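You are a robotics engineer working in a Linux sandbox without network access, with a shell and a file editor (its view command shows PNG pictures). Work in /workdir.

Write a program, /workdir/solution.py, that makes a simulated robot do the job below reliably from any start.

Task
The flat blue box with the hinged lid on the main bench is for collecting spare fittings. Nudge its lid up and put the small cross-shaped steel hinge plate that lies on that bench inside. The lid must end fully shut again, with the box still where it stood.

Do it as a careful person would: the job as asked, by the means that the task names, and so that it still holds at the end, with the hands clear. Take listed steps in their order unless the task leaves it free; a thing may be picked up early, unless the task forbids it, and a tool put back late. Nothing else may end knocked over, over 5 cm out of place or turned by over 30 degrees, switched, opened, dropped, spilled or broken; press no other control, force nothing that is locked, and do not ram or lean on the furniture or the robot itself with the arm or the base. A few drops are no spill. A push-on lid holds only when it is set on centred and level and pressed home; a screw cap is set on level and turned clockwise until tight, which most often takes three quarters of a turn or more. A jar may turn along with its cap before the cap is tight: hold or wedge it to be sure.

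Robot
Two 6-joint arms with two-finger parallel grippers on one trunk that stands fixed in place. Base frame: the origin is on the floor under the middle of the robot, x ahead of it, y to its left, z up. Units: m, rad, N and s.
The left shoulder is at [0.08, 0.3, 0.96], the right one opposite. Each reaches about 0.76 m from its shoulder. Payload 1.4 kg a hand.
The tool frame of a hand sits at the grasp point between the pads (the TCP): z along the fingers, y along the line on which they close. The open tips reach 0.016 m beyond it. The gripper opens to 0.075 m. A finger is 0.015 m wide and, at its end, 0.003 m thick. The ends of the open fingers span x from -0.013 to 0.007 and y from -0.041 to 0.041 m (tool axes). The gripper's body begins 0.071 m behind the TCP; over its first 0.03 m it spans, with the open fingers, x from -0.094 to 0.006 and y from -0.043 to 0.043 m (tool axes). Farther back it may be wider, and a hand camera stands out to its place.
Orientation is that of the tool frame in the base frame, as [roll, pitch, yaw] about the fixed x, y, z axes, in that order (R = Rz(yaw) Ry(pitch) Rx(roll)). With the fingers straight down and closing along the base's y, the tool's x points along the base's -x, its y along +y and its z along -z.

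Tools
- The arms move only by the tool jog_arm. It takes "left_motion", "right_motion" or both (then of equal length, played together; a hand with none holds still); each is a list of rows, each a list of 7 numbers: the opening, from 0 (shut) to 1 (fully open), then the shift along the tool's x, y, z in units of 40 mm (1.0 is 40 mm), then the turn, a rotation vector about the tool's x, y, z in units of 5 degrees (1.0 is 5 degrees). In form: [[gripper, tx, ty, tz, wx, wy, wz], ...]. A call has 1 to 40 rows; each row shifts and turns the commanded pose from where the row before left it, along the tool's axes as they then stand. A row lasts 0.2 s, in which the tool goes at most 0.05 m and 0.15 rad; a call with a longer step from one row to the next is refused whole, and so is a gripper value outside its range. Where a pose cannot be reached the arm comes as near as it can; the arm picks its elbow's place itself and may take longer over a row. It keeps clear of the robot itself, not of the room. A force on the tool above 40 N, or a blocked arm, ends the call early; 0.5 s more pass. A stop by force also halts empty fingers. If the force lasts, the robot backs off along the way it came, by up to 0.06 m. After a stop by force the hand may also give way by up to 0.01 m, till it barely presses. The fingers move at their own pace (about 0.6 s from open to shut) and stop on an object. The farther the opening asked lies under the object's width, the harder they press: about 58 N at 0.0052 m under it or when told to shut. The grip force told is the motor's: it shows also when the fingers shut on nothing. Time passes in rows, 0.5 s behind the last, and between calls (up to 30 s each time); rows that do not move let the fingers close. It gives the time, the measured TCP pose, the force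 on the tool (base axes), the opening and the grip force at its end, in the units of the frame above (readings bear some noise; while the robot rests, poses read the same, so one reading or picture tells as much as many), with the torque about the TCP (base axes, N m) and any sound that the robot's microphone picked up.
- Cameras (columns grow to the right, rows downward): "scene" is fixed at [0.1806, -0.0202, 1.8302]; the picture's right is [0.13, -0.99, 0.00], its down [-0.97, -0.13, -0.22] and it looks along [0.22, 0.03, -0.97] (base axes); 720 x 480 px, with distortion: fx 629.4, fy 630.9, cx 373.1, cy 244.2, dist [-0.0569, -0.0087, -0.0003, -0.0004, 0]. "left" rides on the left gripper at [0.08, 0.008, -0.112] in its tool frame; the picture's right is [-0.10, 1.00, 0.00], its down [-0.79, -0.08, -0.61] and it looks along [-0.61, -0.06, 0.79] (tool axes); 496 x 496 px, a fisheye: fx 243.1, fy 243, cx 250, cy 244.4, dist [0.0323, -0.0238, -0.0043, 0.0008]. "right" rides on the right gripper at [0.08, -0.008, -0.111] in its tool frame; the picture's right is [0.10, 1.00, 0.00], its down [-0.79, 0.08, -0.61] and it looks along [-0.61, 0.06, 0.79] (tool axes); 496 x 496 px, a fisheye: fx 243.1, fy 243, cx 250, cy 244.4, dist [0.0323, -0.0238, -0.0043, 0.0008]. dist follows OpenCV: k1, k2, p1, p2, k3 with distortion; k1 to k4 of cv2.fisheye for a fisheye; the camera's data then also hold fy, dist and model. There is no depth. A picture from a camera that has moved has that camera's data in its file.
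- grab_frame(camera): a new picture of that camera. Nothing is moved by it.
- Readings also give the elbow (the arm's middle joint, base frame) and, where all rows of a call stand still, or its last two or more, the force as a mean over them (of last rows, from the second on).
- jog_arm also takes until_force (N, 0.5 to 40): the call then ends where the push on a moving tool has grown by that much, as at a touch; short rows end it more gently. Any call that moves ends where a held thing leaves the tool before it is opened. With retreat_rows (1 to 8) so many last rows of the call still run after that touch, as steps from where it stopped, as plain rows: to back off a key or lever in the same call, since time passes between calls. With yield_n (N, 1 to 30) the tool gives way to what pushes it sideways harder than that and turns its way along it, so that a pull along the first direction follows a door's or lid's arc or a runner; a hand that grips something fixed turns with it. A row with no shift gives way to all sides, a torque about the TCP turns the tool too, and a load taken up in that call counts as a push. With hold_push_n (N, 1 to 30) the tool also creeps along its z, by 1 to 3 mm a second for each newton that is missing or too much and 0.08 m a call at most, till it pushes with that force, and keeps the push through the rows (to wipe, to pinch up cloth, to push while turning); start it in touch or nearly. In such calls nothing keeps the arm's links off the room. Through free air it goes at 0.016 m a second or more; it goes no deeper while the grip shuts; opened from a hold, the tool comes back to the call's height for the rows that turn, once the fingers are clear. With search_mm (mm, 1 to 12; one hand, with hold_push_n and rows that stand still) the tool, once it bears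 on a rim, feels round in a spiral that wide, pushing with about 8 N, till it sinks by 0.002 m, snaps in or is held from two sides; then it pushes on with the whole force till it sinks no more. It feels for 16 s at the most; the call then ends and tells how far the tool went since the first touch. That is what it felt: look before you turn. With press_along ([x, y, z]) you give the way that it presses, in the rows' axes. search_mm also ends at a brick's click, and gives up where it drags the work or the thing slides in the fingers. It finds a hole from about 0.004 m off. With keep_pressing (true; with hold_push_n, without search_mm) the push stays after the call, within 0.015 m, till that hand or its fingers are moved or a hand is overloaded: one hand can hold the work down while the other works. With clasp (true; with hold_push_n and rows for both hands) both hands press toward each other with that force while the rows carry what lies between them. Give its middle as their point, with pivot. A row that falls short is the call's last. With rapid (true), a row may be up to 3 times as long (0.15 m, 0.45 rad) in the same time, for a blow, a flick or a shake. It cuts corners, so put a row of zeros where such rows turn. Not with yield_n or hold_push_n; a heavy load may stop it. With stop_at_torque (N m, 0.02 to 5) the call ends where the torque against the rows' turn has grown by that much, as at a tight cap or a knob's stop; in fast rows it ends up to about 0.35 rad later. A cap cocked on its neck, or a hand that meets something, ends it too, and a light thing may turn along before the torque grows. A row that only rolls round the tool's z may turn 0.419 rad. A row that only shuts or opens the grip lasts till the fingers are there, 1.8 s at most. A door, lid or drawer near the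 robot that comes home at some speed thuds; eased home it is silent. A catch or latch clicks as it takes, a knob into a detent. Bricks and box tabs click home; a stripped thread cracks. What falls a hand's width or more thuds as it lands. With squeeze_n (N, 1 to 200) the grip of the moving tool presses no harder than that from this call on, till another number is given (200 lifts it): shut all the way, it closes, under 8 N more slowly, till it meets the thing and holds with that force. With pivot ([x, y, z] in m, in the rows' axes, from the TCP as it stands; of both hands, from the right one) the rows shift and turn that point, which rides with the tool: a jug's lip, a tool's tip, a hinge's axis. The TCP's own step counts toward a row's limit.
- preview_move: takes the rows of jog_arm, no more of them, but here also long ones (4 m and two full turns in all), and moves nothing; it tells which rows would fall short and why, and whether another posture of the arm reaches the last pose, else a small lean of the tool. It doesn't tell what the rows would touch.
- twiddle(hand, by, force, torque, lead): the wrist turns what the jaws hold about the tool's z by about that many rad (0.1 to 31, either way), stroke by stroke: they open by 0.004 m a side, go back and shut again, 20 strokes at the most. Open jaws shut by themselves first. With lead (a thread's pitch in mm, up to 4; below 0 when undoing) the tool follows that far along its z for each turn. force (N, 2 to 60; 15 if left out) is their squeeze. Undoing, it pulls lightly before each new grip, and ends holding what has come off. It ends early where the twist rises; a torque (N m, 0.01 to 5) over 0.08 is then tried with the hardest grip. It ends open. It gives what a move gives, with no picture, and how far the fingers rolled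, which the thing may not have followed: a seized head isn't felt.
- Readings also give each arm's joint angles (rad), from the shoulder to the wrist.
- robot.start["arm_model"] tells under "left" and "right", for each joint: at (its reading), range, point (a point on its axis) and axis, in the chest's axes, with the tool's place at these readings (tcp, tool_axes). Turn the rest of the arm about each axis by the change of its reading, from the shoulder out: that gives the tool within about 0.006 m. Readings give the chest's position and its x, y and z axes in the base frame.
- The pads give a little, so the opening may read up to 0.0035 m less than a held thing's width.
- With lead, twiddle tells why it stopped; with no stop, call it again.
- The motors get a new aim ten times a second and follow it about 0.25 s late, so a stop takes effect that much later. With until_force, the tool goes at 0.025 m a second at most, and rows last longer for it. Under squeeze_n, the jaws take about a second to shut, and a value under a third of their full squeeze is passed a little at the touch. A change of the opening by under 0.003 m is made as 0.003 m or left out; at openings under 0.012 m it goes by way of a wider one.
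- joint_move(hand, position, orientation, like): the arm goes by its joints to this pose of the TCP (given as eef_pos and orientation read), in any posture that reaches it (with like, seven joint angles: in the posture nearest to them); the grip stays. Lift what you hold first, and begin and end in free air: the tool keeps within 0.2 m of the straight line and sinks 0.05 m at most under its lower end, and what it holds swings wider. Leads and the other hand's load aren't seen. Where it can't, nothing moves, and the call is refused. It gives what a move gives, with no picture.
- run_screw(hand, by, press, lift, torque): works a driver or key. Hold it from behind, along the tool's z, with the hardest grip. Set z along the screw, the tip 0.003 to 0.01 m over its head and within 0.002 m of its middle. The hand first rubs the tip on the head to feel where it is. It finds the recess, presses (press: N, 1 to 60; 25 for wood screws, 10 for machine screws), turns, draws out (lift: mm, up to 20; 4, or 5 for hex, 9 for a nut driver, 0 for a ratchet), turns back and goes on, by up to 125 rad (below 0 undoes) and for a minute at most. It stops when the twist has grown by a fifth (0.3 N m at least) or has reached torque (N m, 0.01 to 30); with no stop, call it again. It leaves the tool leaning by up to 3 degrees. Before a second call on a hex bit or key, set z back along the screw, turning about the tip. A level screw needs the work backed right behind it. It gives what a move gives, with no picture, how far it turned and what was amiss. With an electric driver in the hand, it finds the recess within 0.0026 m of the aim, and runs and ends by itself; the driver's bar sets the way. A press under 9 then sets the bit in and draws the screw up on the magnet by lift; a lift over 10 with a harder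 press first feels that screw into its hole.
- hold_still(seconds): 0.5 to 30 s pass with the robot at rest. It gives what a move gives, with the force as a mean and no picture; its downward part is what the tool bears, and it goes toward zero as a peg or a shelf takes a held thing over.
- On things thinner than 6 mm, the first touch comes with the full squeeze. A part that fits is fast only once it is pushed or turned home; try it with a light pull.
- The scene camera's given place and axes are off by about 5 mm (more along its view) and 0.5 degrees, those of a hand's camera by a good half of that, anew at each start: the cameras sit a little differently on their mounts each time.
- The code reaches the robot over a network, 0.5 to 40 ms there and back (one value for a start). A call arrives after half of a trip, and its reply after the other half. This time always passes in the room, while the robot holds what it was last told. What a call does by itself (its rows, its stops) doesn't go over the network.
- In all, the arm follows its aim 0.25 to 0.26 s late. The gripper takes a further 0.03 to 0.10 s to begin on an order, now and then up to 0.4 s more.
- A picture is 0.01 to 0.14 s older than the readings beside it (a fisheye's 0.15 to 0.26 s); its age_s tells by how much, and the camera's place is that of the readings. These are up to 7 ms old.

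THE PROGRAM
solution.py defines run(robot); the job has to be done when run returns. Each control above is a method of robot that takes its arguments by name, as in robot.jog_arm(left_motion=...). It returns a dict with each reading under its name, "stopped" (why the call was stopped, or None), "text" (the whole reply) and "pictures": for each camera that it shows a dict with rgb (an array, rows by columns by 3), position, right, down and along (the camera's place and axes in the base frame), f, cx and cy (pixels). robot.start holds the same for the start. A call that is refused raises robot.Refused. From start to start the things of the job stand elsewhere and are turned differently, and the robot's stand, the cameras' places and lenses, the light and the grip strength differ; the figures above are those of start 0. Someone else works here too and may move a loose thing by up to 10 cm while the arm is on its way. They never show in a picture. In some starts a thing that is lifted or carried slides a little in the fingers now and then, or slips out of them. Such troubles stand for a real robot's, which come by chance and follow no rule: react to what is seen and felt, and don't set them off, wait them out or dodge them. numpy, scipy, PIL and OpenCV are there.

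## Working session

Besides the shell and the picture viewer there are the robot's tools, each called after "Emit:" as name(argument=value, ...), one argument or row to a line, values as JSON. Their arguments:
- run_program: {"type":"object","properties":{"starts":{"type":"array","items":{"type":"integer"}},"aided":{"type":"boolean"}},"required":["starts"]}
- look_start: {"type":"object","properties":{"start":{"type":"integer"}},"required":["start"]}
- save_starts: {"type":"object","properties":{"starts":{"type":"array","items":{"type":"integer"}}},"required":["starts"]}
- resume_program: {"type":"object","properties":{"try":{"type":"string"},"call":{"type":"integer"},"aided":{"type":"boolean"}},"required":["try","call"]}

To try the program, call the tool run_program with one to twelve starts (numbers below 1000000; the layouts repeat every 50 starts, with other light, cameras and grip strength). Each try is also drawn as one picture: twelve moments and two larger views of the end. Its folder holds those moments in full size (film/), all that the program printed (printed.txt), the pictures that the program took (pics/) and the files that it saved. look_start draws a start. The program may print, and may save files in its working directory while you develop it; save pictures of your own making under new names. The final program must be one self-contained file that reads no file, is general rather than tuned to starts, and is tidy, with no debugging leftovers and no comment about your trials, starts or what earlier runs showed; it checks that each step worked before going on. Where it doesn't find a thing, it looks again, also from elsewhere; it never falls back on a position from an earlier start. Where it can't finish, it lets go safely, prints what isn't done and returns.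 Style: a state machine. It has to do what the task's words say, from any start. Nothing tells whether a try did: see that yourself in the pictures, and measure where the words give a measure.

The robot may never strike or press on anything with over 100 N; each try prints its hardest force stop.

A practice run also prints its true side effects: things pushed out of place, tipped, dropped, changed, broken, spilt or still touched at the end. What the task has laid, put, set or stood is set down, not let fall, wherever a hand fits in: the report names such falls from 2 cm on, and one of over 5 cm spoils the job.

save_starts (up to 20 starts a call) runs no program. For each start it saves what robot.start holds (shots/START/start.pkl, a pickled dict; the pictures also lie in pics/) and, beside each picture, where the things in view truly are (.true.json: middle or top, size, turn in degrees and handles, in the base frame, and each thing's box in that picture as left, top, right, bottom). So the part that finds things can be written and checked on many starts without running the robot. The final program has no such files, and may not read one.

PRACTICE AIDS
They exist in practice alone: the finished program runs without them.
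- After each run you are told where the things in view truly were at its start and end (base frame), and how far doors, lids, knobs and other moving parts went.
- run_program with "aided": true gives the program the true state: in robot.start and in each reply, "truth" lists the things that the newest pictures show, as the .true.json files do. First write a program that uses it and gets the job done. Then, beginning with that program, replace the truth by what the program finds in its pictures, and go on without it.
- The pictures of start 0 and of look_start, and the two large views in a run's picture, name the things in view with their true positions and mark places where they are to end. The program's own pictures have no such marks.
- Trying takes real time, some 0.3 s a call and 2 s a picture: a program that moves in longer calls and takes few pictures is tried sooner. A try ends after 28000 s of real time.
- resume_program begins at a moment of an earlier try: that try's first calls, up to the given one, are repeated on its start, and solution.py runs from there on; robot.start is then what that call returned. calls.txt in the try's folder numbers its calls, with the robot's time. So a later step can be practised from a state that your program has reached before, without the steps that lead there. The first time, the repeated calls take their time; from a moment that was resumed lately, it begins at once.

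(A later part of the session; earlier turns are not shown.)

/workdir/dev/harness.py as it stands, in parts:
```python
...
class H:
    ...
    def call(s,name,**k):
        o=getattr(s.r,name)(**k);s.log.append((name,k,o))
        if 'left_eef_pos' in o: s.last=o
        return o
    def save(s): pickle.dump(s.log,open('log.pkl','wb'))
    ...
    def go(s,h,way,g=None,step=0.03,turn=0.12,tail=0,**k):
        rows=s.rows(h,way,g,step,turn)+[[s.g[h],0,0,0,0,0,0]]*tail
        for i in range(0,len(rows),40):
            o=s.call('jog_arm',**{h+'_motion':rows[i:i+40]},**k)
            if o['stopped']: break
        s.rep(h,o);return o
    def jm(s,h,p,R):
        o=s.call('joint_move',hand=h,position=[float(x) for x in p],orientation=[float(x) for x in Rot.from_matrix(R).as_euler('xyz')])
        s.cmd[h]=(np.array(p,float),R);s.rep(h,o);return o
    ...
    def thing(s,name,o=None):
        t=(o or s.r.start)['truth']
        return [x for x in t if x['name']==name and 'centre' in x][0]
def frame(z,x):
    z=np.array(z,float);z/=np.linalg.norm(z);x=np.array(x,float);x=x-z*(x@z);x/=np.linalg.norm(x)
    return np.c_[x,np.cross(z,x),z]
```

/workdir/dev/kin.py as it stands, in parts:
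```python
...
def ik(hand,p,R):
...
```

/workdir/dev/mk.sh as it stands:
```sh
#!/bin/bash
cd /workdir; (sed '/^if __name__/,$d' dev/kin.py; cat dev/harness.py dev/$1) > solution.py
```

```bash
cd /workdir/runs/004_start22; ls . pics; cut -c1-330 printed.txt | head -60; cat calls.txt | cut -c1-200 | head -30
```

```text
.:
calls.txt
film
film.png
log.pkl
pics
printed.txt
solution.py

pics:
000_left.json
000_left.png
000_right.json
000_right.png
000_scene.json
000_scene.png
010_right.json
010_right.png
015_right.json
015_right.png
020_right.json
020_right.png
024_right.json
024_right.png
029_left.json
029_left.png
[{'name': 'hinge plate', 'centre': [0.598, 0.165, 0.884], 'size': [0.05, 0.036, 0.009], 'yaw': 180.0, 'tilt': 0, 'foot_top_z': [0.88, 0.889]}, {'name': 'round knob', 'centre': [0.635, -0.258, 0.892], 'size': [0.03, 0.03, 0.025], 'yaw': 90.0, 'tilt': 0, 'foot_top_z': [0.88, 0.905]}, {'name': 'lunch box', 'centre': [0.536, -0.06, 
1 left t 1.6 p [0.3954 0.3023 1.0101] err mm [ -2.2  -0.3 -24.9] deg [ 0.1 -0.2  0. ] F [-5.0, 0.7, -1.9] w 0.075 stop None [] [([0.536, -0.06, 0.901], -97.0, 0), (-0.0,)]
2 right t 3.3 p [ 0.3961 -0.303   1.0089] err mm [ -0.8   0.1 -25.6] deg [ 0.  -0.1 -0. ] F [-4.4, 0.3, -2.0] w 0.075 stop None [] [(-0.0,), ([0.536, -0.06, 0.901], -97.0, 0)]
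time_s: 3.3
left_eef_pos: [0.3955, 0.3023, 1.0101]
left_orientation: [3.139, 0.005, -3.14]
left_ft_force: [-4.1, -0.5, -2.4]
left_wrist_torque: [0.01, -0.06, 0.0]
left_gripper_width: 0.075
left_grasp_force: 0.1
left_joint angles: [-0.005, 0.435, 0.0, 1.171, 1.531, 1.573, -0.003]
left_elbow: [0.1909, 0.3011, 1.1988]
right_eef_pos: [0.3961, -0.303, 1.0089]
right_orientation: [-3.133, 0.002, 3.142]
right_ft_force: [-4.4, 0.3, -2.0]
right_wrist_torque: [-0.01, -0.01, 0.01]
right_gripper_width: 0.075
right_grasp_force: 0.0
right_joint angles: [-0.005, 0.44, 0.0, 1.169, 1.531, 1.58, -0.005]
right_elbow: [0.192, -0.3009, 1.1991]
right hand out of reach, approached as far as the arm can: row 6 (row 6: joint 4 at its end (1 is at the shoulder); short by 0.025 m and 0.0 rad)
right joints allow a turn about the tool's z of: [2.094, -2.094]
chest position: [0.0, 0.0001, 0.9599]
chest axes: [[1.0, 0.0, 0.0], [0.0, 1.0, 0.0], [0.0, 0.0, 1.0]]
dict_keys(['stopped', 'text', 'time_s', 'left_eef_pos', 'left_orientation', 'left_ft_force', 'left_wrist_torque', 'left_gripper_width', 'left_grasp_force', 'left_joint angles', 'left_elbow', 'right_eef_pos', 'right_orientation', 'right_ft_force', 'right_wrist_torque', 'right_gripper_width', 'right_grasp_force', 'right_joint angl
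3 right t 4.0 p [ 0.3961 -0.303   1.0089] err mm [ -0.8   0.1 -25.6] deg [ 0.  -0.1 -0. ] F [-3.4, 0.2, -1.9] w 0.075 stop None [] [(-0.0,), ([0.536, -0.06, 0.901], -97.0, 0)]
4 right t 4.7 p [ 0.3961 -0.303   1.0089] err mm [ -0.8   0.1 -25.6] deg [ 0.  -0.1 -0. ] F [-2.7, 0.5, -2.2] w 0.075 stop None [] [(-0.0,), ([0.536, -0.06, 0.901], -97.0, 0)]
5 right t 5.4 p [ 0.3961 -0.303   1.0089] err mm [ -0.8   0.1 -25.6] deg [ 0.  -0.1 -0. ] F [-3.1, -0.6, -1.8] w 0.075 stop None [] [(-0.0,), ([0.536, -0.06, 0.901], -97.0, 0)]
{'name': 'lunch box', 'centre': [0.536, -0.06, 0.901], 'size': [0.21, 0.138, 0.043], 'yaw': -97.0, 'tilt': 0, 'foot_top_z': [0.88, 0.923]}
ik [-0.248   0.5765  1.5894  0.8195  0.6209  1.762 ] 0.29698470650728437
6 right t 6.2 p [ 0.3961 -0.3032  1.009 ] err mm [ -0.8  -0.1 -71. ] deg [ 0.  -0.1 -0. ] F [-2.4, 0.3, -0.9] w 0.075 stop None [] [(-0.0,), ([0.536, -0.06, 0.901], -97.0, 0)]
7 right t 7.5 p [ 0.5144 -0.2485  1.0845] err mm [-1.6  1.5  4.5] deg [-0.7 -0.8  0.3] F [1.7, -0.6, 2.8] w 0.075 stop None [] [(-0.0,), ([0.536, -0.06, 0.901], -97.0, 0)]
8 right t 8.8 p [ 0.5175 -0.2504  0.9664] err mm [ 1.5 -0.4  5.4] deg [-0.7 -0.9  0.1] F [-1.1, 1.1, 2.5] w 0.0 stop None [] [(-0.0,), ([0.536, -0.06, 0.901], -97.0, 0)]
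ik [-0.1569  0.0146  2.4413  0.1159  0.747   2.2886] -0.2296352592652835
ik [0.5378 0.2177 1.5949 0.9484 1.5521 0.5762] 0.5875726022289514
10 right t 10.2 p [ 0.5157 -0.2498  1.0689] err mm [ -0.3   0.2 -11.1] deg [-0.2  1.1  0. ] F [-1.4, 0.9, -2.5] w 0.0 stop None [] [(-0.0,), ([0.536, -0.06, 0.901], -97.0, 0)]
11 right t 11.4 p [ 0.379  -0.0781  1.0744] err mm [ 3.   1.9 -5.6] deg [ 0.1  0.4 -0.4] F [5.1, 2.1, 1.2] w 0.0 stop None [] [(-0.0,), ([0.536, -0.06, 0.901], -97.0, 0)]
12 right t 12.7 p [ 0.3755 -0.078   0.9782] err mm [-0.5  2.  -2.8] deg [-0.   0.7 -0.1] F [0.5, 0.7, 0.7] w 0.0 stop None [] [(-0.0,), ([0.536, -0.06, 0.901], -97.0, 0)]
ik [0.5295 0.4115 1.5771 0.7725 1.5491 0.5685] 0.7635115565244202
14 right t 14.0 p [ 0.3749 -0.0797  1.082 ] err mm [-1.1  0.3  2. ] deg [ 0.3 -0.   0.2] F [-6.3, -4.8, -6.0] w 0.0 stop None [] [(-0.0,), ([0.536, -0.06, 0.901], -97.0, 0)]
15 right t 15.0 p [ 0.4139 -0.0586  1.0824] err mm [-2.1  1.4  2.4] deg [ 0.4 -0.3  0.1] F [-7.5, -5.3, -6.8] w 0.0 stop None [] [(-0.0,), ([0.536, -0.06, 0.901], -97.0, 0)]
16 right t 16.7 p [ 0.4161 -0.0584  0.9218] err mm [0.1 1.6 0.8] deg [0.1 0.1 0.1] F [3.9, 2.2, 1.7] w 0.0 stop None [] [(-0.0,), ([0.536, -0.06, 0.901], -97.0, 0)]
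ik [ 0.4842  0.116   2.1599 -0.0392  1.4043  0.3403] 0.8941406167368977
18 right t 18.5 p [ 0.4148 -0.06    1.0804] err mm [-1.2  0.   0.4] deg [ 0.2 -0.2  0.1] F [-7.3, -3.7, -7.5] w 0.0 stop None [] [(-0.0,), ([0.536, -0.06, 0.901], -97.0, 0)]
19 right t 19.8 p [ 0.4262 -0.0585  1.0769] err mm [ 0.2  1.5 -3.1] deg [-0.2  0.3 -0.3] F [5.3, 1.4, 3.2] w 0.0 stop None [] [(-0.0,), ([0.536, -0.06, 0.901], -97.0, 0)]
20 right t 21.3 p [ 0.426  -0.0575  0.9353] err mm [-0.   2.5  4.3] deg [ 0.2 -0.6 -0.4] F [-3.9, -0.6, 1.6] w 0.0 stop None [] [(-0.0,), ([0.536, -0.06, 0.901], -97.0, 0)]
ik [0.3046 0.1813 2.0764 0.0063 1.2644 0.2243] 0.9775949651618787
22 left t 22.0 p [0.3954 0.3024 1.0107] err mm [ -2.2  -0.2 -69.3] deg [ 0.  -0.2  0. ] F [-2.4, -0.5, -1.9] w 0.075 stop None [] [(-0.0,), ([0.536, -0.06, 0.901], -97.0, 0)]
23 left t 23.1 p [0.4684 0.1112 1.079 ] err mm [ 2.4  1.2 -1. ] deg [0.4 0.2 0.3] F [5.9, -0.5, 4.3] w 0.075 stop None [] [(-0.0,), ([0.536, -0.06, 0.901], -97.0, 0)]
24 left t 24.6 p [0.4679 0.1112 0.9372] err mm [1.9 1.2 6.2] deg [ 0.1 -0.5  0.3] F [1.2, 0.2, 2.8] w 0.075 stop None [] [(-0.0,), ([0.536, -0.06, 0.901], -97.0, 0)]
taken
dict_keys(['stopped', 'text', 'taken', 'truth', 'pictures'])
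1 1.6 s jog_arm
2 3.3 s jog_arm
3 4.0 s jog_arm
4 4.7 s jog_arm
5 5.4 s jog_arm
6 6.2 s jog_arm
7 7.5 s joint_move
8 8.8 s jog_arm
9 8.8 s grab_frame
10 10.2 s jog_arm
11 11.4 s joint_move
12 12.7 s jog_arm
13 12.7 s grab_frame
14 14.0 s jog_arm
15 15.0 s joint_move
16 16.7 s jog_arm
17 16.7 s grab_frame
18 18.5 s jog_arm
19 19.8 s joint_move
20 21.3 s jog_arm
21 21.3 s grab_frame
22 22.0 s jog_arm
23 23.1 s joint_move
24 24.6 s jog_arm
25 24.6 s grab_frame
```

```bash
cd /workdir; cat > dev/mont.py <<'E'
import sys
from PIL import Image
# usage: mont.py out cols size files...
out,cols,size=sys.argv[1],int(sys.argv[2]),int(sys.argv[3]);F=sys.argv[4:]
ims=[]
for f in F:
    i=Image.open(f).convert('RGB')
    if i.width==i.height: i=i.rotate(180)
    ims.append(i.resize((size,size*i.height//i.width),Image.BICUBIC))
h=max(i.height for i in ims)
im=Image.new('RGB',(size*cols,h*((len(F)+cols-1)//cols)))
for k,i in enumerate(ims): im.paste(i,(size*(k%cols),h*(k//cols)))
im.save(out)
E
P=runs/004_start22/pics; python3 dev/mont.py dev/c.png 2 800 $P/010_right.png $P/015_right.png $P/024_right.png $P/029_left.png
```

```text
(no output)
```

View /workdir/dev/c.png

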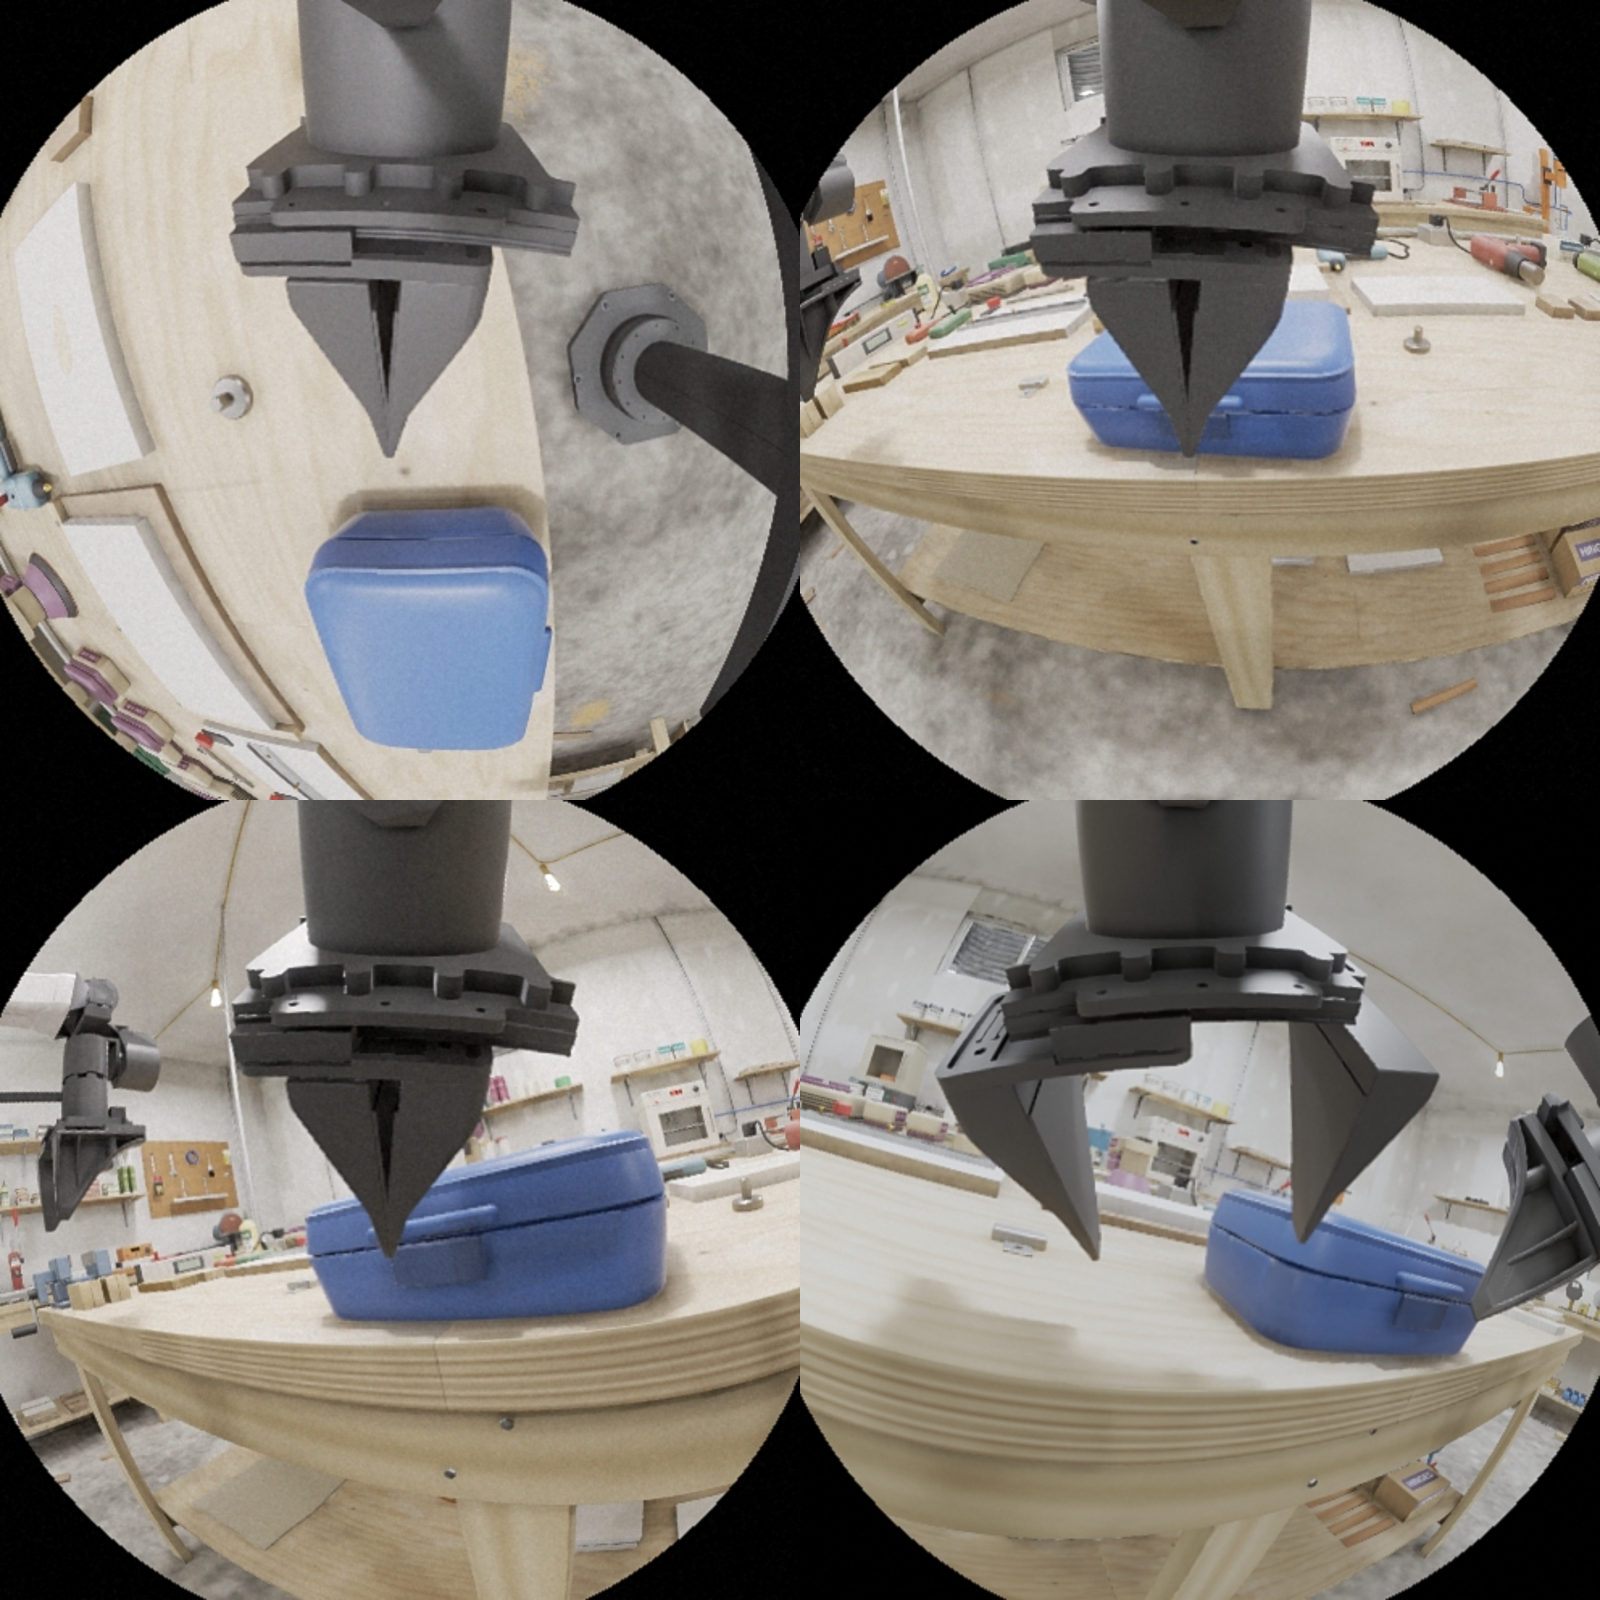

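View /workdir/runs/004_start22/film.png

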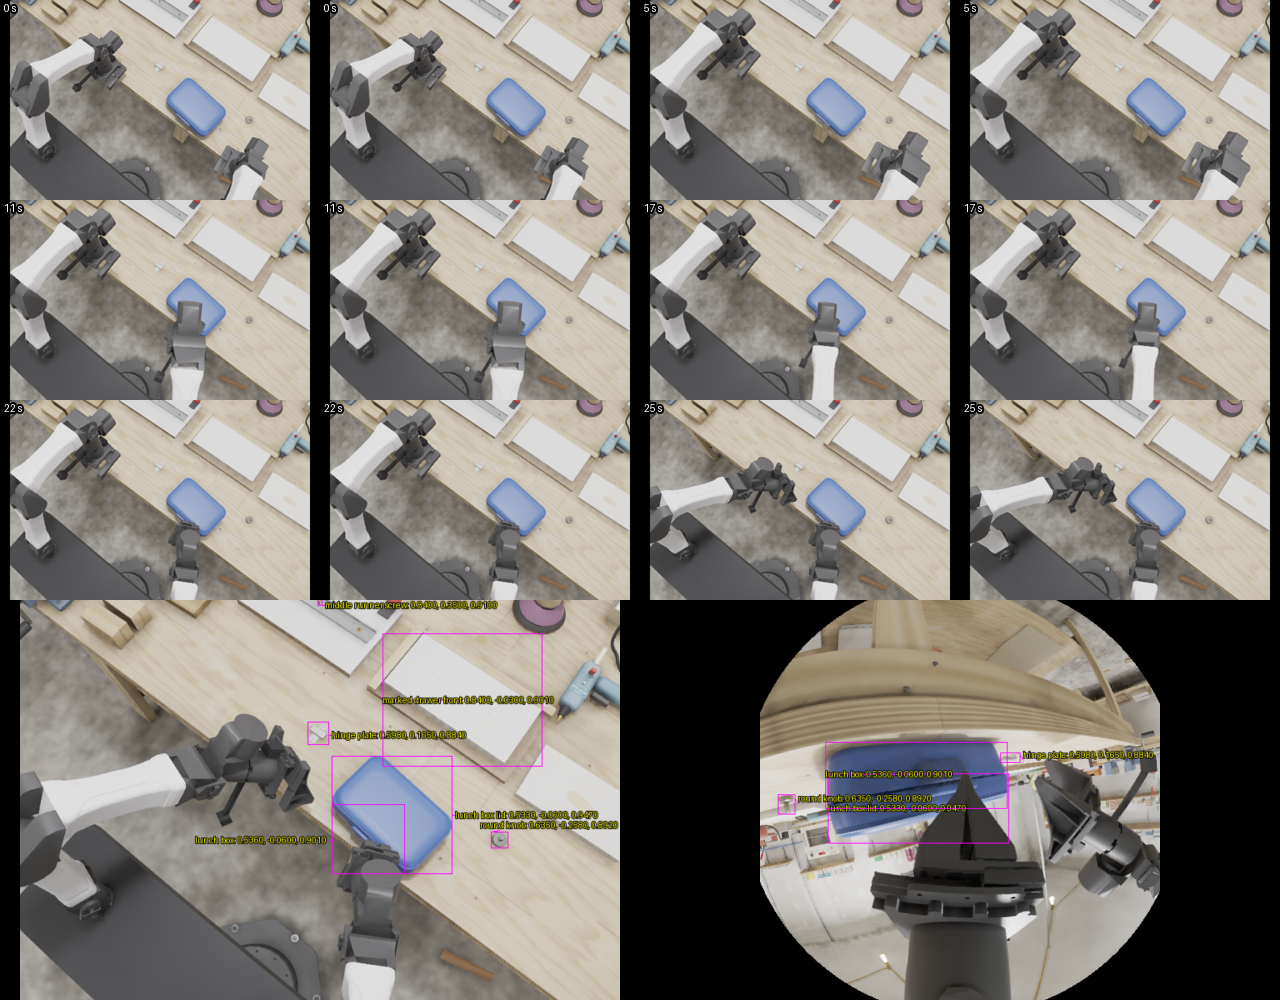

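```bash
cd /workdir; cat > dev/e2.py <<'E'
def boxframe(h):
    B=h.thing('lunch box');L=h.thing('lunch box lid');c=np.array(B['centre']);c[2]=0.88
    n=np.array(L['handles'][0])-np.array(L['pivot']);n[2]=0;n/=np.linalg.norm(n)
    return c,n,np.cross([0,0,1],n)
def run(robot):
    h=H(robot)
    try:
        c,n,t=boxframe(h);up=np.array([0,0,1.])
        for a in('left','right'):
            p,R=h.cmd[a];o=h.go(a,[(p+[0,0,.10],R)])
        tau=np.radians(20)
        # left hand observes along the tab
        z=-n*np.cos(tau)-up*np.sin(tau)
        R=frame(z,-t)
        tip=c+n*0.10+up*0.032
        p=tip-R@[0,0,0.016]
        print(ik('left',p,R),ik('right',p,R))
        h.jm('left',p+[-.0,0,.15],R)
        h.go('left',[(p,R)],g=0)
        h.call('grab_frame',camera='left')
        z=np.array([.5,.75,-.5]);R=frame(z,[0.3,-.4,-1]);p=c+n*0.03+t*0.14+up*0.09
        print(ik('right',p,R))
        h.jm('right',p+[0,0,.08],R)
        h.go('right',[(p,R)],g=1)
        h.call('grab_frame',camera='right')
    finally: h.save()
E
dev/mk.sh e2.py; cd dev; python3 -c "
from kin import *
exec(open('harness.py').read())
c=np.array([0.536, -0.06, 0.88]);n=np.array([-.992,.122,0]);up=np.array([0,0,1.]);t=np.cross(up,n);print(t)
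tau=np.radians(20)
z=-n*np.cos(tau)-up*np.sin(tau)
for sg in (1,-1):
  R=frame(z,sg*t);p=c+n*0.10+up*0.032-R@[0,0,0.016]
  print(ik('left',p,R),ik('right',p,R),ik('left',p+[0,0,.15],R))
z=np.array([.5,.75,-.5]);R=frame(z,[0.3,-.4,-1]);p=c+n*0.03+t*0.14+up*0.09
print(p,ik('right',p,R))
"
```

```text
[-0.122 -0.992  0.   ]
(array([ 0.9279,  0.413 ,  2.2692, -0.6274,  2.3154,  1.913 ]), np.float64(0.14599163623263367)) (array([ 0.9807,  0.4757,  2.0955, -0.321 ,  2.5657, -0.9754]), np.float64(0.541304270848038)) (array([ 0.9279,  0.0926,  1.9752, -0.013 ,  2.3154,  1.913 ]), np.float64(0.14599163623263367))
(array([ 1.0729,  0.5958,  1.9275, -0.3927,  2.4412, -1.124 ]), np.float64(0.6657546545523743)) (array([ 0.8503,  0.2667,  2.4604, -0.5823,  2.4599,  2.0362]), np.float64(0.022773781946023863)) (array([ 1.0729,  0.3508,  1.6365,  0.1432,  2.4412, -1.124 ]), np.float64(0.6657546545523743))
[ 0.4892 -0.1952  0.97  ] (array([ 0.0306,  0.1228,  2.0347,  0.1764,  0.7779, -1.0567]), np.float64(0.7428692364721982))
```

Emit:
run_program(
  starts=[22],
  aided=true,
)

```text
start 22: the program ran to its end; ended at 8 s after 8 calls; force stops 0; side effects: none; picture: runs/005_start22/film.png
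truly, at the start (base frame, m): hinge plate middle [0.598, 0.165, 0.884], turned 180.0 degrees; round knob middle [0.635, -0.258, 0.892], turned 90.0 degrees; lunch box middle [0.536, -0.06, 0.901], turned -97.0 degrees; lunch box lid middle [0.533, -0.06, 0.947], turned to -0.0 degrees (shut 0.0, open 105.0); freshly glued block middle [0.51, 0.69, 0.905], turned -88.0 degrees; filled trim board middle [0.8, -0.35, 0.889], turned -88.0 degrees; freshly glued block middle [0.57, 0.69, 0.905], turned -90.0 degrees; dark pine sample middle [0.675, 0.64, 0.89], turned -87.0 degrees; mitred return piece middle [0.77, -0.55, 0.889], turned -90.0 degrees; middle runner screw middle [0.84, 0.35, 0.91], slid to 0.0 (shut 0.0, open 0.014)
truly, at the end (base frame, m): hinge plate middle [0.598, 0.165, 0.884], turned 180.0 degrees; lunch box lid middle [0.533, -0.06, 0.947], turned to -0.0 degrees (shut 0.0, open 105.0); lunch box middle [0.536, -0.06, 0.901], turned -97.0 degrees; round knob middle [0.635, -0.258, 0.892], turned 90.0 degrees; filled trim board middle [0.8, -0.35, 0.889], turned -88.0 degrees; marked drawer front middle [0.84, -0.03, 0.901], turned -90.0 degrees
truly, parts that move: lunch box lid turns from 0 (shut) to 105 (open) degrees: -0 at the start, -0 to -0 on the way, -0 at the end; middle runner screw slides from 0 (shut) to 14 (open) mm: 0 at the start, 0 to 0 on the way, 0 at the end
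1 left t 1.4 p [0.3953 0.3022 0.9806] err mm [-2.3 -0.4 -4.4] deg [ 0.1  0.8 -0. ] F [-3.3, 0.8, -2.4] w 0.075 stop None [] [([0.536, -0.06, 0.901], -97.0, 0), (-0.0,)]
2 right t 2.7 p [ 0.3956 -0.3025  0.9791] err mm [-1.3  0.6 -5.4] deg [-0.   0.9  0.1] F [-5.9, 0.1, -3.1] w 0.075 stop None [] [(-0.0,), ([0.536, -0.06, 0.901], -97.0, 0)]
(array([ 1.0717,  0.5926,  1.9345, -0.4005,  2.4364, -1.129 ]), np.float64(0.6706210875523415)) (array([ 0.8534,  0.2688,  2.4556, -0.5746,  2.4664,  2.0426]), np.float64(0.016350361827168314))
3 left t 4.1 p [ 0.4217 -0.0489  1.0628] err mm [-0.2 -3.5 -4.7] deg [ 0.2  0.5 -0.4] F [2.4, -5.7, 1.4] w 0.075 stop None [] [(-0.0,), ([0.536, -0.06, 0.901], -97.0, 0)]
4 left t 5.8 p [ 0.4219 -0.0489  0.9223] err mm [ 0.  -3.5  4.8] deg [-0.4 -0.1  0. ] F [-2.7, 1.4, 3.6] w 0.0 stop None [] [(-0.0,), ([0.536, -0.06, 0.901], -97.0, 0)]
(array([ 0.0311,  0.1205,  2.0375,  0.1756,  0.7782, -1.0562]), np.float64(0.7432190522177539))
6 right t 6.9 p [ 0.4911 -0.1973  1.0475] err mm [ 2.6 -2.2 -2.5] deg [-0.   0.4 -0.5] F [6.7, 0.3, 2.4] w 0.075 stop None [] [(-0.0,), ([0.536, -0.06, 0.901], -97.0, 0)]
7 right t 8.0 p [ 0.4887 -0.1969  0.9756] err mm [ 0.2 -1.8  5.6] deg [-0.  -0.6 -0.5] F [3.2, -2.5, 2.3] w 0.075 stop None [] [(-0.0,), ([0.536, -0.06, 0.901], -97.0, 0)]
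```

```bash
cd /workdir; P=runs/005_start22/pics; ls $P;  python3 dev/mont.py dev/c.png 2 900 $P/0*[1-9]_left.png $P/0*[1-9]_right.png
```

```text
000_left.json
000_left.png
000_right.json
000_right.png
000_scene.json
000_scene.png
006_left.json
006_left.png
009_right.json
009_right.png
```

View /workdir/dev/c.png

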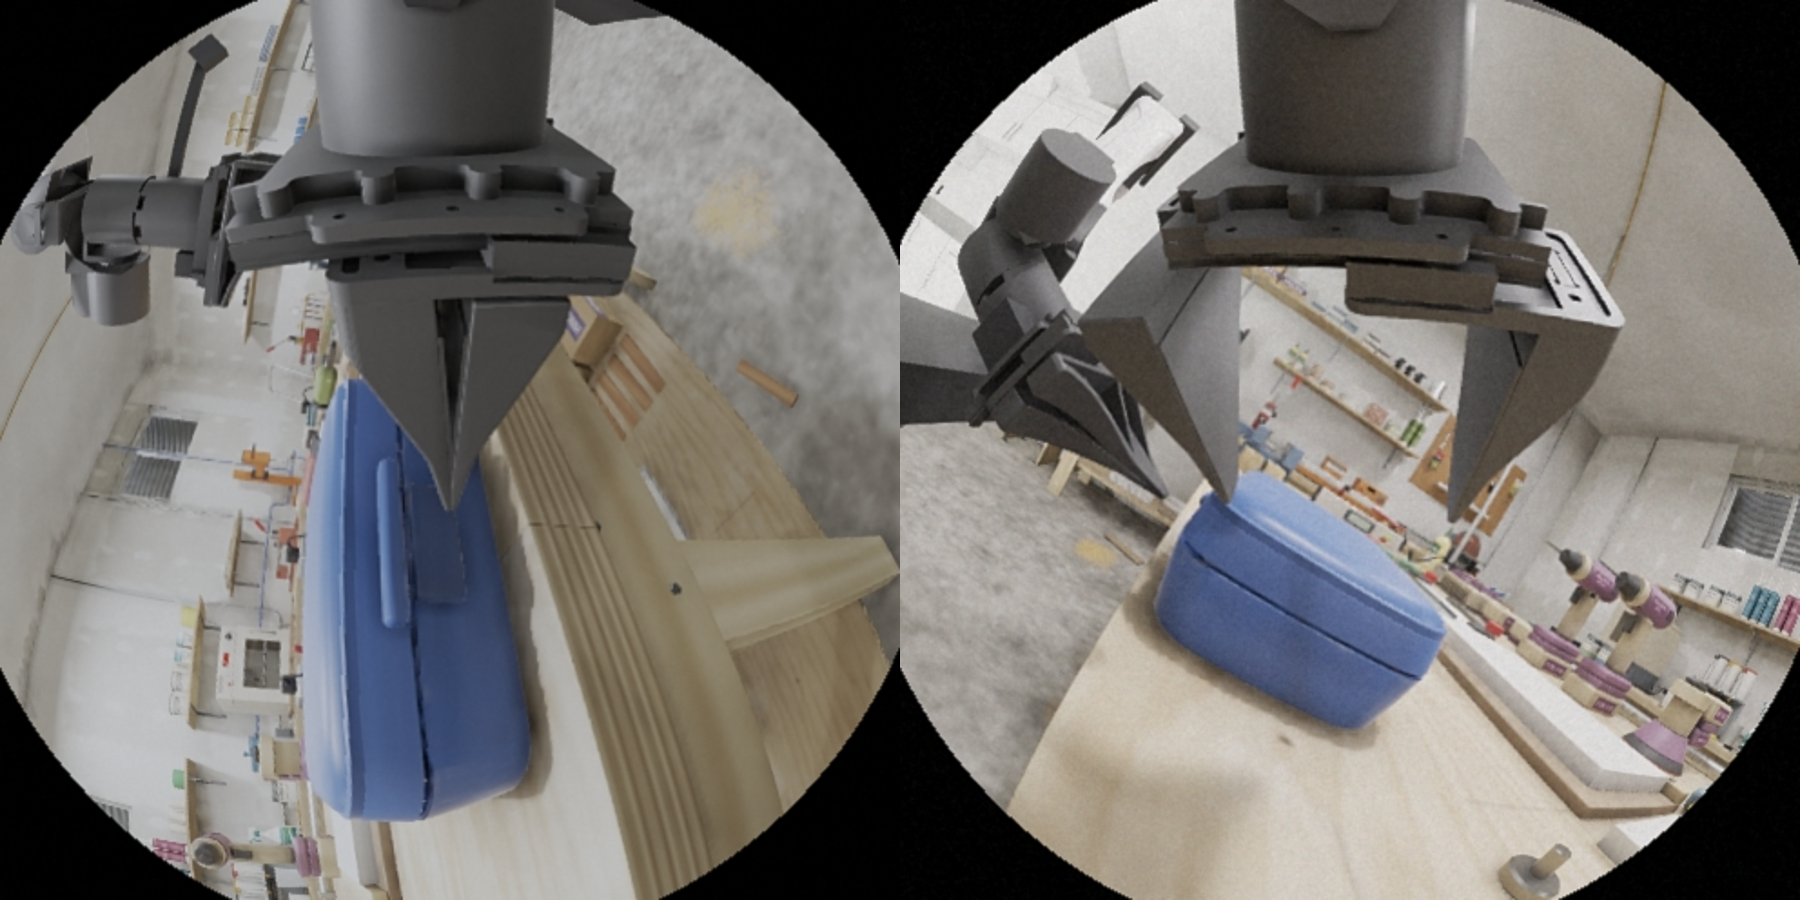

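```bash
cd /workdir; cat > dev/e3.py <<'E'
def boxframe(h):
    B=h.thing('lunch box');L=h.thing('lunch box lid');c=np.array(B['centre']);c[2]=0.88
    n=np.array(L['handles'][0])-np.array(L['pivot']);n[2]=0;n/=np.linalg.norm(n)
    return c,n,np.cross([0,0,1],n)
def run(robot):
    h=H(robot)
    try:
        c,n,t=boxframe(h);up=np.array([0,0,1.])
        h.g['left']=0
        p,R=h.cmd['left']
        h.go('left',[(p-n*0.015,R)],step=0.005)
        for i in range(12):
            p,R=h.cmd['left']
            o=h.go('left',[(p-n*0.002,R)])
            if np.linalg.norm(np.array(h.thing('lunch box',o)['centre'][:2])-c[:2])>0.0009: break
        h.call('grab_frame',camera='left')
        for i in range(14):
            p,R=h.cmd['left']
            o=h.go('left',[(p+up*0.004,R)])
            if 'sound' in o['text'] or 'click' in o['text']: print(o['text'])
            if i in(5,9,13): h.call('grab_frame',camera='left')
        h.call('grab_frame',camera='right')
    finally: h.save()
E
dev/mk.sh e3.py
```

```text
(no output)
```

Emit:
resume_program(
  try="runs/005_start22",
  call=8,
  aided=true,
)

```text
start 22: the program ran to its end; ended at 27 s after 31 calls; force stops 0; side effects: none; picture: runs/006_start22/film.png
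truly, at the start (base frame, m): hinge plate middle [0.598, 0.165, 0.884], turned 180.0 degrees; round knob middle [0.635, -0.258, 0.892], turned 90.0 degrees; lunch box middle [0.536, -0.06, 0.901], turned -97.0 degrees; lunch box lid middle [0.533, -0.06, 0.947], turned to -0.0 degrees (shut 0.0, open 105.0); freshly glued block middle [0.51, 0.69, 0.905], turned -88.0 degrees; filled trim board middle [0.8, -0.35, 0.889], turned -88.0 degrees; freshly glued block middle [0.57, 0.69, 0.905], turned -90.0 degrees; dark pine sample middle [0.675, 0.64, 0.89], turned -87.0 degrees; mitred return piece middle [0.77, -0.55, 0.889], turned -90.0 degrees; middle runner screw middle [0.84, 0.35, 0.91], slid to 0.0 (shut 0.0, open 0.014)
truly, at the end (base frame, m): hinge plate middle [0.598, 0.165, 0.884], turned 180.0 degrees; lunch box lid middle [0.549, -0.062, 0.947], turned to -0.0 degrees (shut 0.0, open 105.0); lunch box middle [0.551, -0.062, 0.902], turned -98.0 degrees; round knob middle [0.635, -0.258, 0.892], turned 90.0 degrees; filled trim board middle [0.8, -0.35, 0.889], turned -88.0 degrees; marked drawer front middle [0.84, -0.03, 0.901], turned -90.0 degrees
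truly, parts that move: lunch box lid turns from 0 (shut) to 105 (open) degrees: -0 at the start, -0 to -0 on the way, -0 at the end; middle runner screw slides from 0 (shut) to 14 (open) mm: 0 at the start, 0 to 0 on the way, 0 at the end
9, 1.3] w 0.0 stop None [] [([0.539, -0.06, 0.902], -97.0, 0), (-0.0,)]
14 left t 17.8 p [ 0.4555 -0.0497  0.9191] err mm [-3.2  3.4 -7.2] deg [ 0.3  0.2 -0. ] F [-2.2, 2.1, -1.1] w 0.0 stop None [] [([0.539, -0.06, 0.902], -97.0, 0), (-0.0,)]
15 left t 18.5 p [ 0.4554 -0.0496  0.9189] err mm [ -3.3   3.5 -11.4] deg [0.6 0.4 0.1] F [-1.1, 1.3, -1.8] w 0.0 stop None [] [([0.539, -0.06, 0.902], -97.0, 0), (-0.0,)]
16 left t 19.2 p [ 0.4554 -0.0491  0.919 ] err mm [ -3.3   4.  -15.3] deg [1.  0.6 0. ] F [-0.3, -0.6, -3.3] w 0.0 stop None [] [([0.539, -0.06, 0.902], -97.0, 0), (-0.0,)]
17 left t 20.0 p [ 0.455  -0.0489  0.9238] err mm [ -3.7   4.2 -14.5] deg [1.1 0.7 0. ] F [-0.1, -1.4, -3.0] w 0.0 stop None [] [(-0.0,), ([0.539, -0.06, 0.902], -97.0, 0)]
18 left t 20.7 p [ 0.4553 -0.0487  0.9263] err mm [ -3.4   4.4 -16. ] deg [1.3 0.8 0. ] F [-1.2, 1.6, -3.4] w 0.0 stop None [] [(-0.0,), ([0.539, -0.06, 0.902], -97.0, 0)]
19 left t 21.4 p [ 0.4552 -0.0483  0.9304] err mm [ -3.5   4.8 -15.9] deg [1.3 0.8 0. ] F [-0.9, -0.4, -2.6] w 0.0 stop None [] [(-0.0,), ([0.539, -0.06, 0.902], -97.0, 0)]
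21 left t 22.1 p [ 0.4554 -0.049   0.9331] err mm [ -3.3   4.1 -17.2] deg [ 1.5  1.  -0.1] F [-3.1, 2.3, -2.8] w 0.0 stop None [] [(0.0,), ([0.54, -0.061, 0.902], -98.0, 0)]
22 left t 22.9 p [ 0.4549 -0.0482  0.9341] err mm [ -3.8   4.9 -20.2] deg [ 2.   1.4 -0.2] F [-0.5, 0.4, -4.3] w 0.0 stop None [] [(0.0,), ([0.54, -0.06, 0.902], -98.0, 0)]
23 left t 23.6 p [ 0.4547 -0.048   0.9375] err mm [ -4.    5.1 -20.8] deg [ 2.1  1.5 -0.2] F [0.0, -0.2, -4.2] w 0.0 stop None [] [(0.0,), ([0.54, -0.06, 0.903], -98.0, 1)]
24 left t 24.3 p [ 0.4548 -0.048   0.941 ] err mm [ -3.9   5.1 -21.3] deg [ 2.2  1.6 -0.2] F [0.2, 0.1, -3.9] w 0.0 stop None [] [(0.0,), ([0.541, -0.06, 0.904], -98.0, 2)]
26 left t 25.0 p [ 0.4547 -0.0482  0.9444] err mm [ -4.    4.9 -21.9] deg [ 2.2  1.7 -0.3] F [0.2, -1.2, -4.2] w 0.0 stop None [] [(0.0,), ([0.541, -0.06, 0.905], -98.0, 4)]
27 left t 25.8 p [ 0.4552 -0.0485  0.9482] err mm [ -3.5   4.6 -22.1] deg [ 2.2  1.7 -0.3] F [-0.8, 0.4, -3.8] w 0.0 stop None [] [(0.0,), ([0.541, -0.061, 0.907], -98.0, 5)]
28 left t 26.5 p [ 0.4556 -0.049   0.9528] err mm [ -3.1   4.1 -21.5] deg [ 2.1  1.6 -0.2] F [-0.2, 0.1, -3.9] w 0.0 stop None [] [(0.0,), ([0.542, -0.061, 0.909], -98.0, 7)]
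29 left t 27.2 p [ 0.4565 -0.0505  0.9649] err mm [ -2.2   2.6 -13.4] deg [ 0.8  0.8 -0.3] F [-1.5, 3.0, -2.0] w 0.0 stop None [] [(-0.0,), ([0.551, -0.062, 0.902], -98.0, 0)]
```

```bash
cd /workdir; cut -c1-220 runs/006_start22/printed.txt | head -14; P=runs/006_start22/pics; ls $P/*png;  python3 dev/mont.py dev/c.png 3 600 $(ls $P/*_left.png | tail -4) $(ls $P/*_right.png | tail -1)
```

```text
1 left t 9.2 p [ 0.4349 -0.0471  0.9207] err mm [-2.   3.2 -1.6] deg [ 0.2 -0.  -0. ] F [0.3, -2.7, 0.9] w 0.0 stop None [] [(-0.0,), ([0.536, -0.06, 0.901], -97.0, 0)]
2 left t 9.9 p [ 0.436  -0.0471  0.9199] err mm [-2.9  3.5 -2.4] deg [ 0.3  0.1 -0. ] F [-2.3, 3.3, 1.8] w 0.0 stop None [] [(-0.0,), ([0.536, -0.06, 0.901], -97.0, 0)]
3 left t 10.6 p [ 0.438  -0.047   0.9198] err mm [-2.8  3.8 -2.5] deg [ 0.3  0.1 -0. ] F [-3.1, 2.5, 3.0] w 0.0 stop None [] [(-0.0,), ([0.536, -0.06, 0.901], -97.0, 0)]
4 left t 11.3 p [ 0.44   -0.0471  0.9186] err mm [-2.8  4.  -3.7] deg [0.4 0.2 0.1] F [-2.6, 2.6, 1.5] w 0.0 stop None [] [([0.536, -0.06, 0.901], -97.0, 0), (-0.0,)]
5 left t 12.1 p [ 0.4421 -0.0475  0.919 ] err mm [-2.7  3.8 -3.3] deg [0.3 0.1 0.1] F [-3.3, 4.3, 1.7] w 0.0 stop None [] [([0.536, -0.06, 0.901], -97.0, 0), (-0.0,)]
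6 left t 12.8 p [ 0.4444 -0.0472  0.9193] err mm [-2.4  4.4 -3. ] deg [0.3 0.1 0.1] F [-2.9, 3.6, 1.2] w 0.0 stop None [] [([0.536, -0.06, 0.901], -97.0, 0), (-0.0,)]
7 left t 13.5 p [ 0.4463 -0.0484  0.9199] err mm [-2.5  3.4 -2.4] deg [ 0.2 -0.   0.1] F [-3.8, 3.0, 0.7] w 0.0 stop None [] [([0.536, -0.06, 0.901], -97.0, 0), (-0.0,)]
8 left t 14.2 p [ 0.4477 -0.0484  0.9197] err mm [-3.1  3.7 -2.6] deg [ 0.2 -0.   0.1] F [-3.3, 4.4, 1.8] w 0.0 stop None [] [([0.536, -0.06, 0.901], -97.0, 0), (-0.0,)]
9 left t 14.9 p [ 0.4499 -0.0486  0.92  ] err mm [-2.9  3.7 -2.3] deg [ 0.1 -0.   0.1] F [-2.6, 3.7, 0.9] w 0.0 stop None [] [([0.536, -0.06, 0.901], -97.0, 0), (-0.0,)]
10 left t 15.6 p [ 0.4526 -0.0492  0.9197] err mm [-2.1  3.4 -2.6] deg [ 0.1 -0.   0.1] F [-2.9, 2.6, 0.1] w 0.0 stop None [] [([0.536, -0.06, 0.901], -97.0, 0), (-0.0,)]
11 left t 16.4 p [ 0.4533 -0.0493  0.9188] err mm [-3.4  3.5 -3.5] deg [ 0.2  0.1 -0. ] F [-3.5, 3.7, 1.3] w 0.0 stop None [] [([0.536, -0.06, 0.902], -97.0, 0), (-0.0,)]
12 left t 17.1 p [ 0.4554 -0.05    0.9189] err mm [-3.3  3.1 -3.4] deg [ 0.1  0.1 -0. ] F [-3.3, 3.9, 1.3] w 0.0 stop None [] [([0.539, -0.06, 0.902], -97.0, 0), (-0.0,)]
14 left t 17.8 p [ 0.4555 -0.0497  0.9191] err mm [-3.2  3.4 -7.2] deg [ 0.3  0.2 -0. ] F [-2.2, 2.1, -1.1] w 0.0 stop None [] [([0.539, -0.06, 0.902], -97.0, 0), (-0.0,)]
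15 left t 18.5 p [ 0.4554 -0.0496  0.9189] err mm [ -3.3   3.5 -11.4] deg [0.6 0.4 0.1] F [-1.1, 1.3, -1.8] w 0.0 stop None [] [([0.539, -0.06, 0.902], -97.0, 0), (-0.0,)]
runs/006_start22/pics/010_right.png
runs/006_start22/pics/025_left.png
runs/006_start22/pics/033_left.png
runs/006_start22/pics/038_left.png
runs/006_start22/pics/044_left.png
runs/006_start22/pics/045_right.png
```

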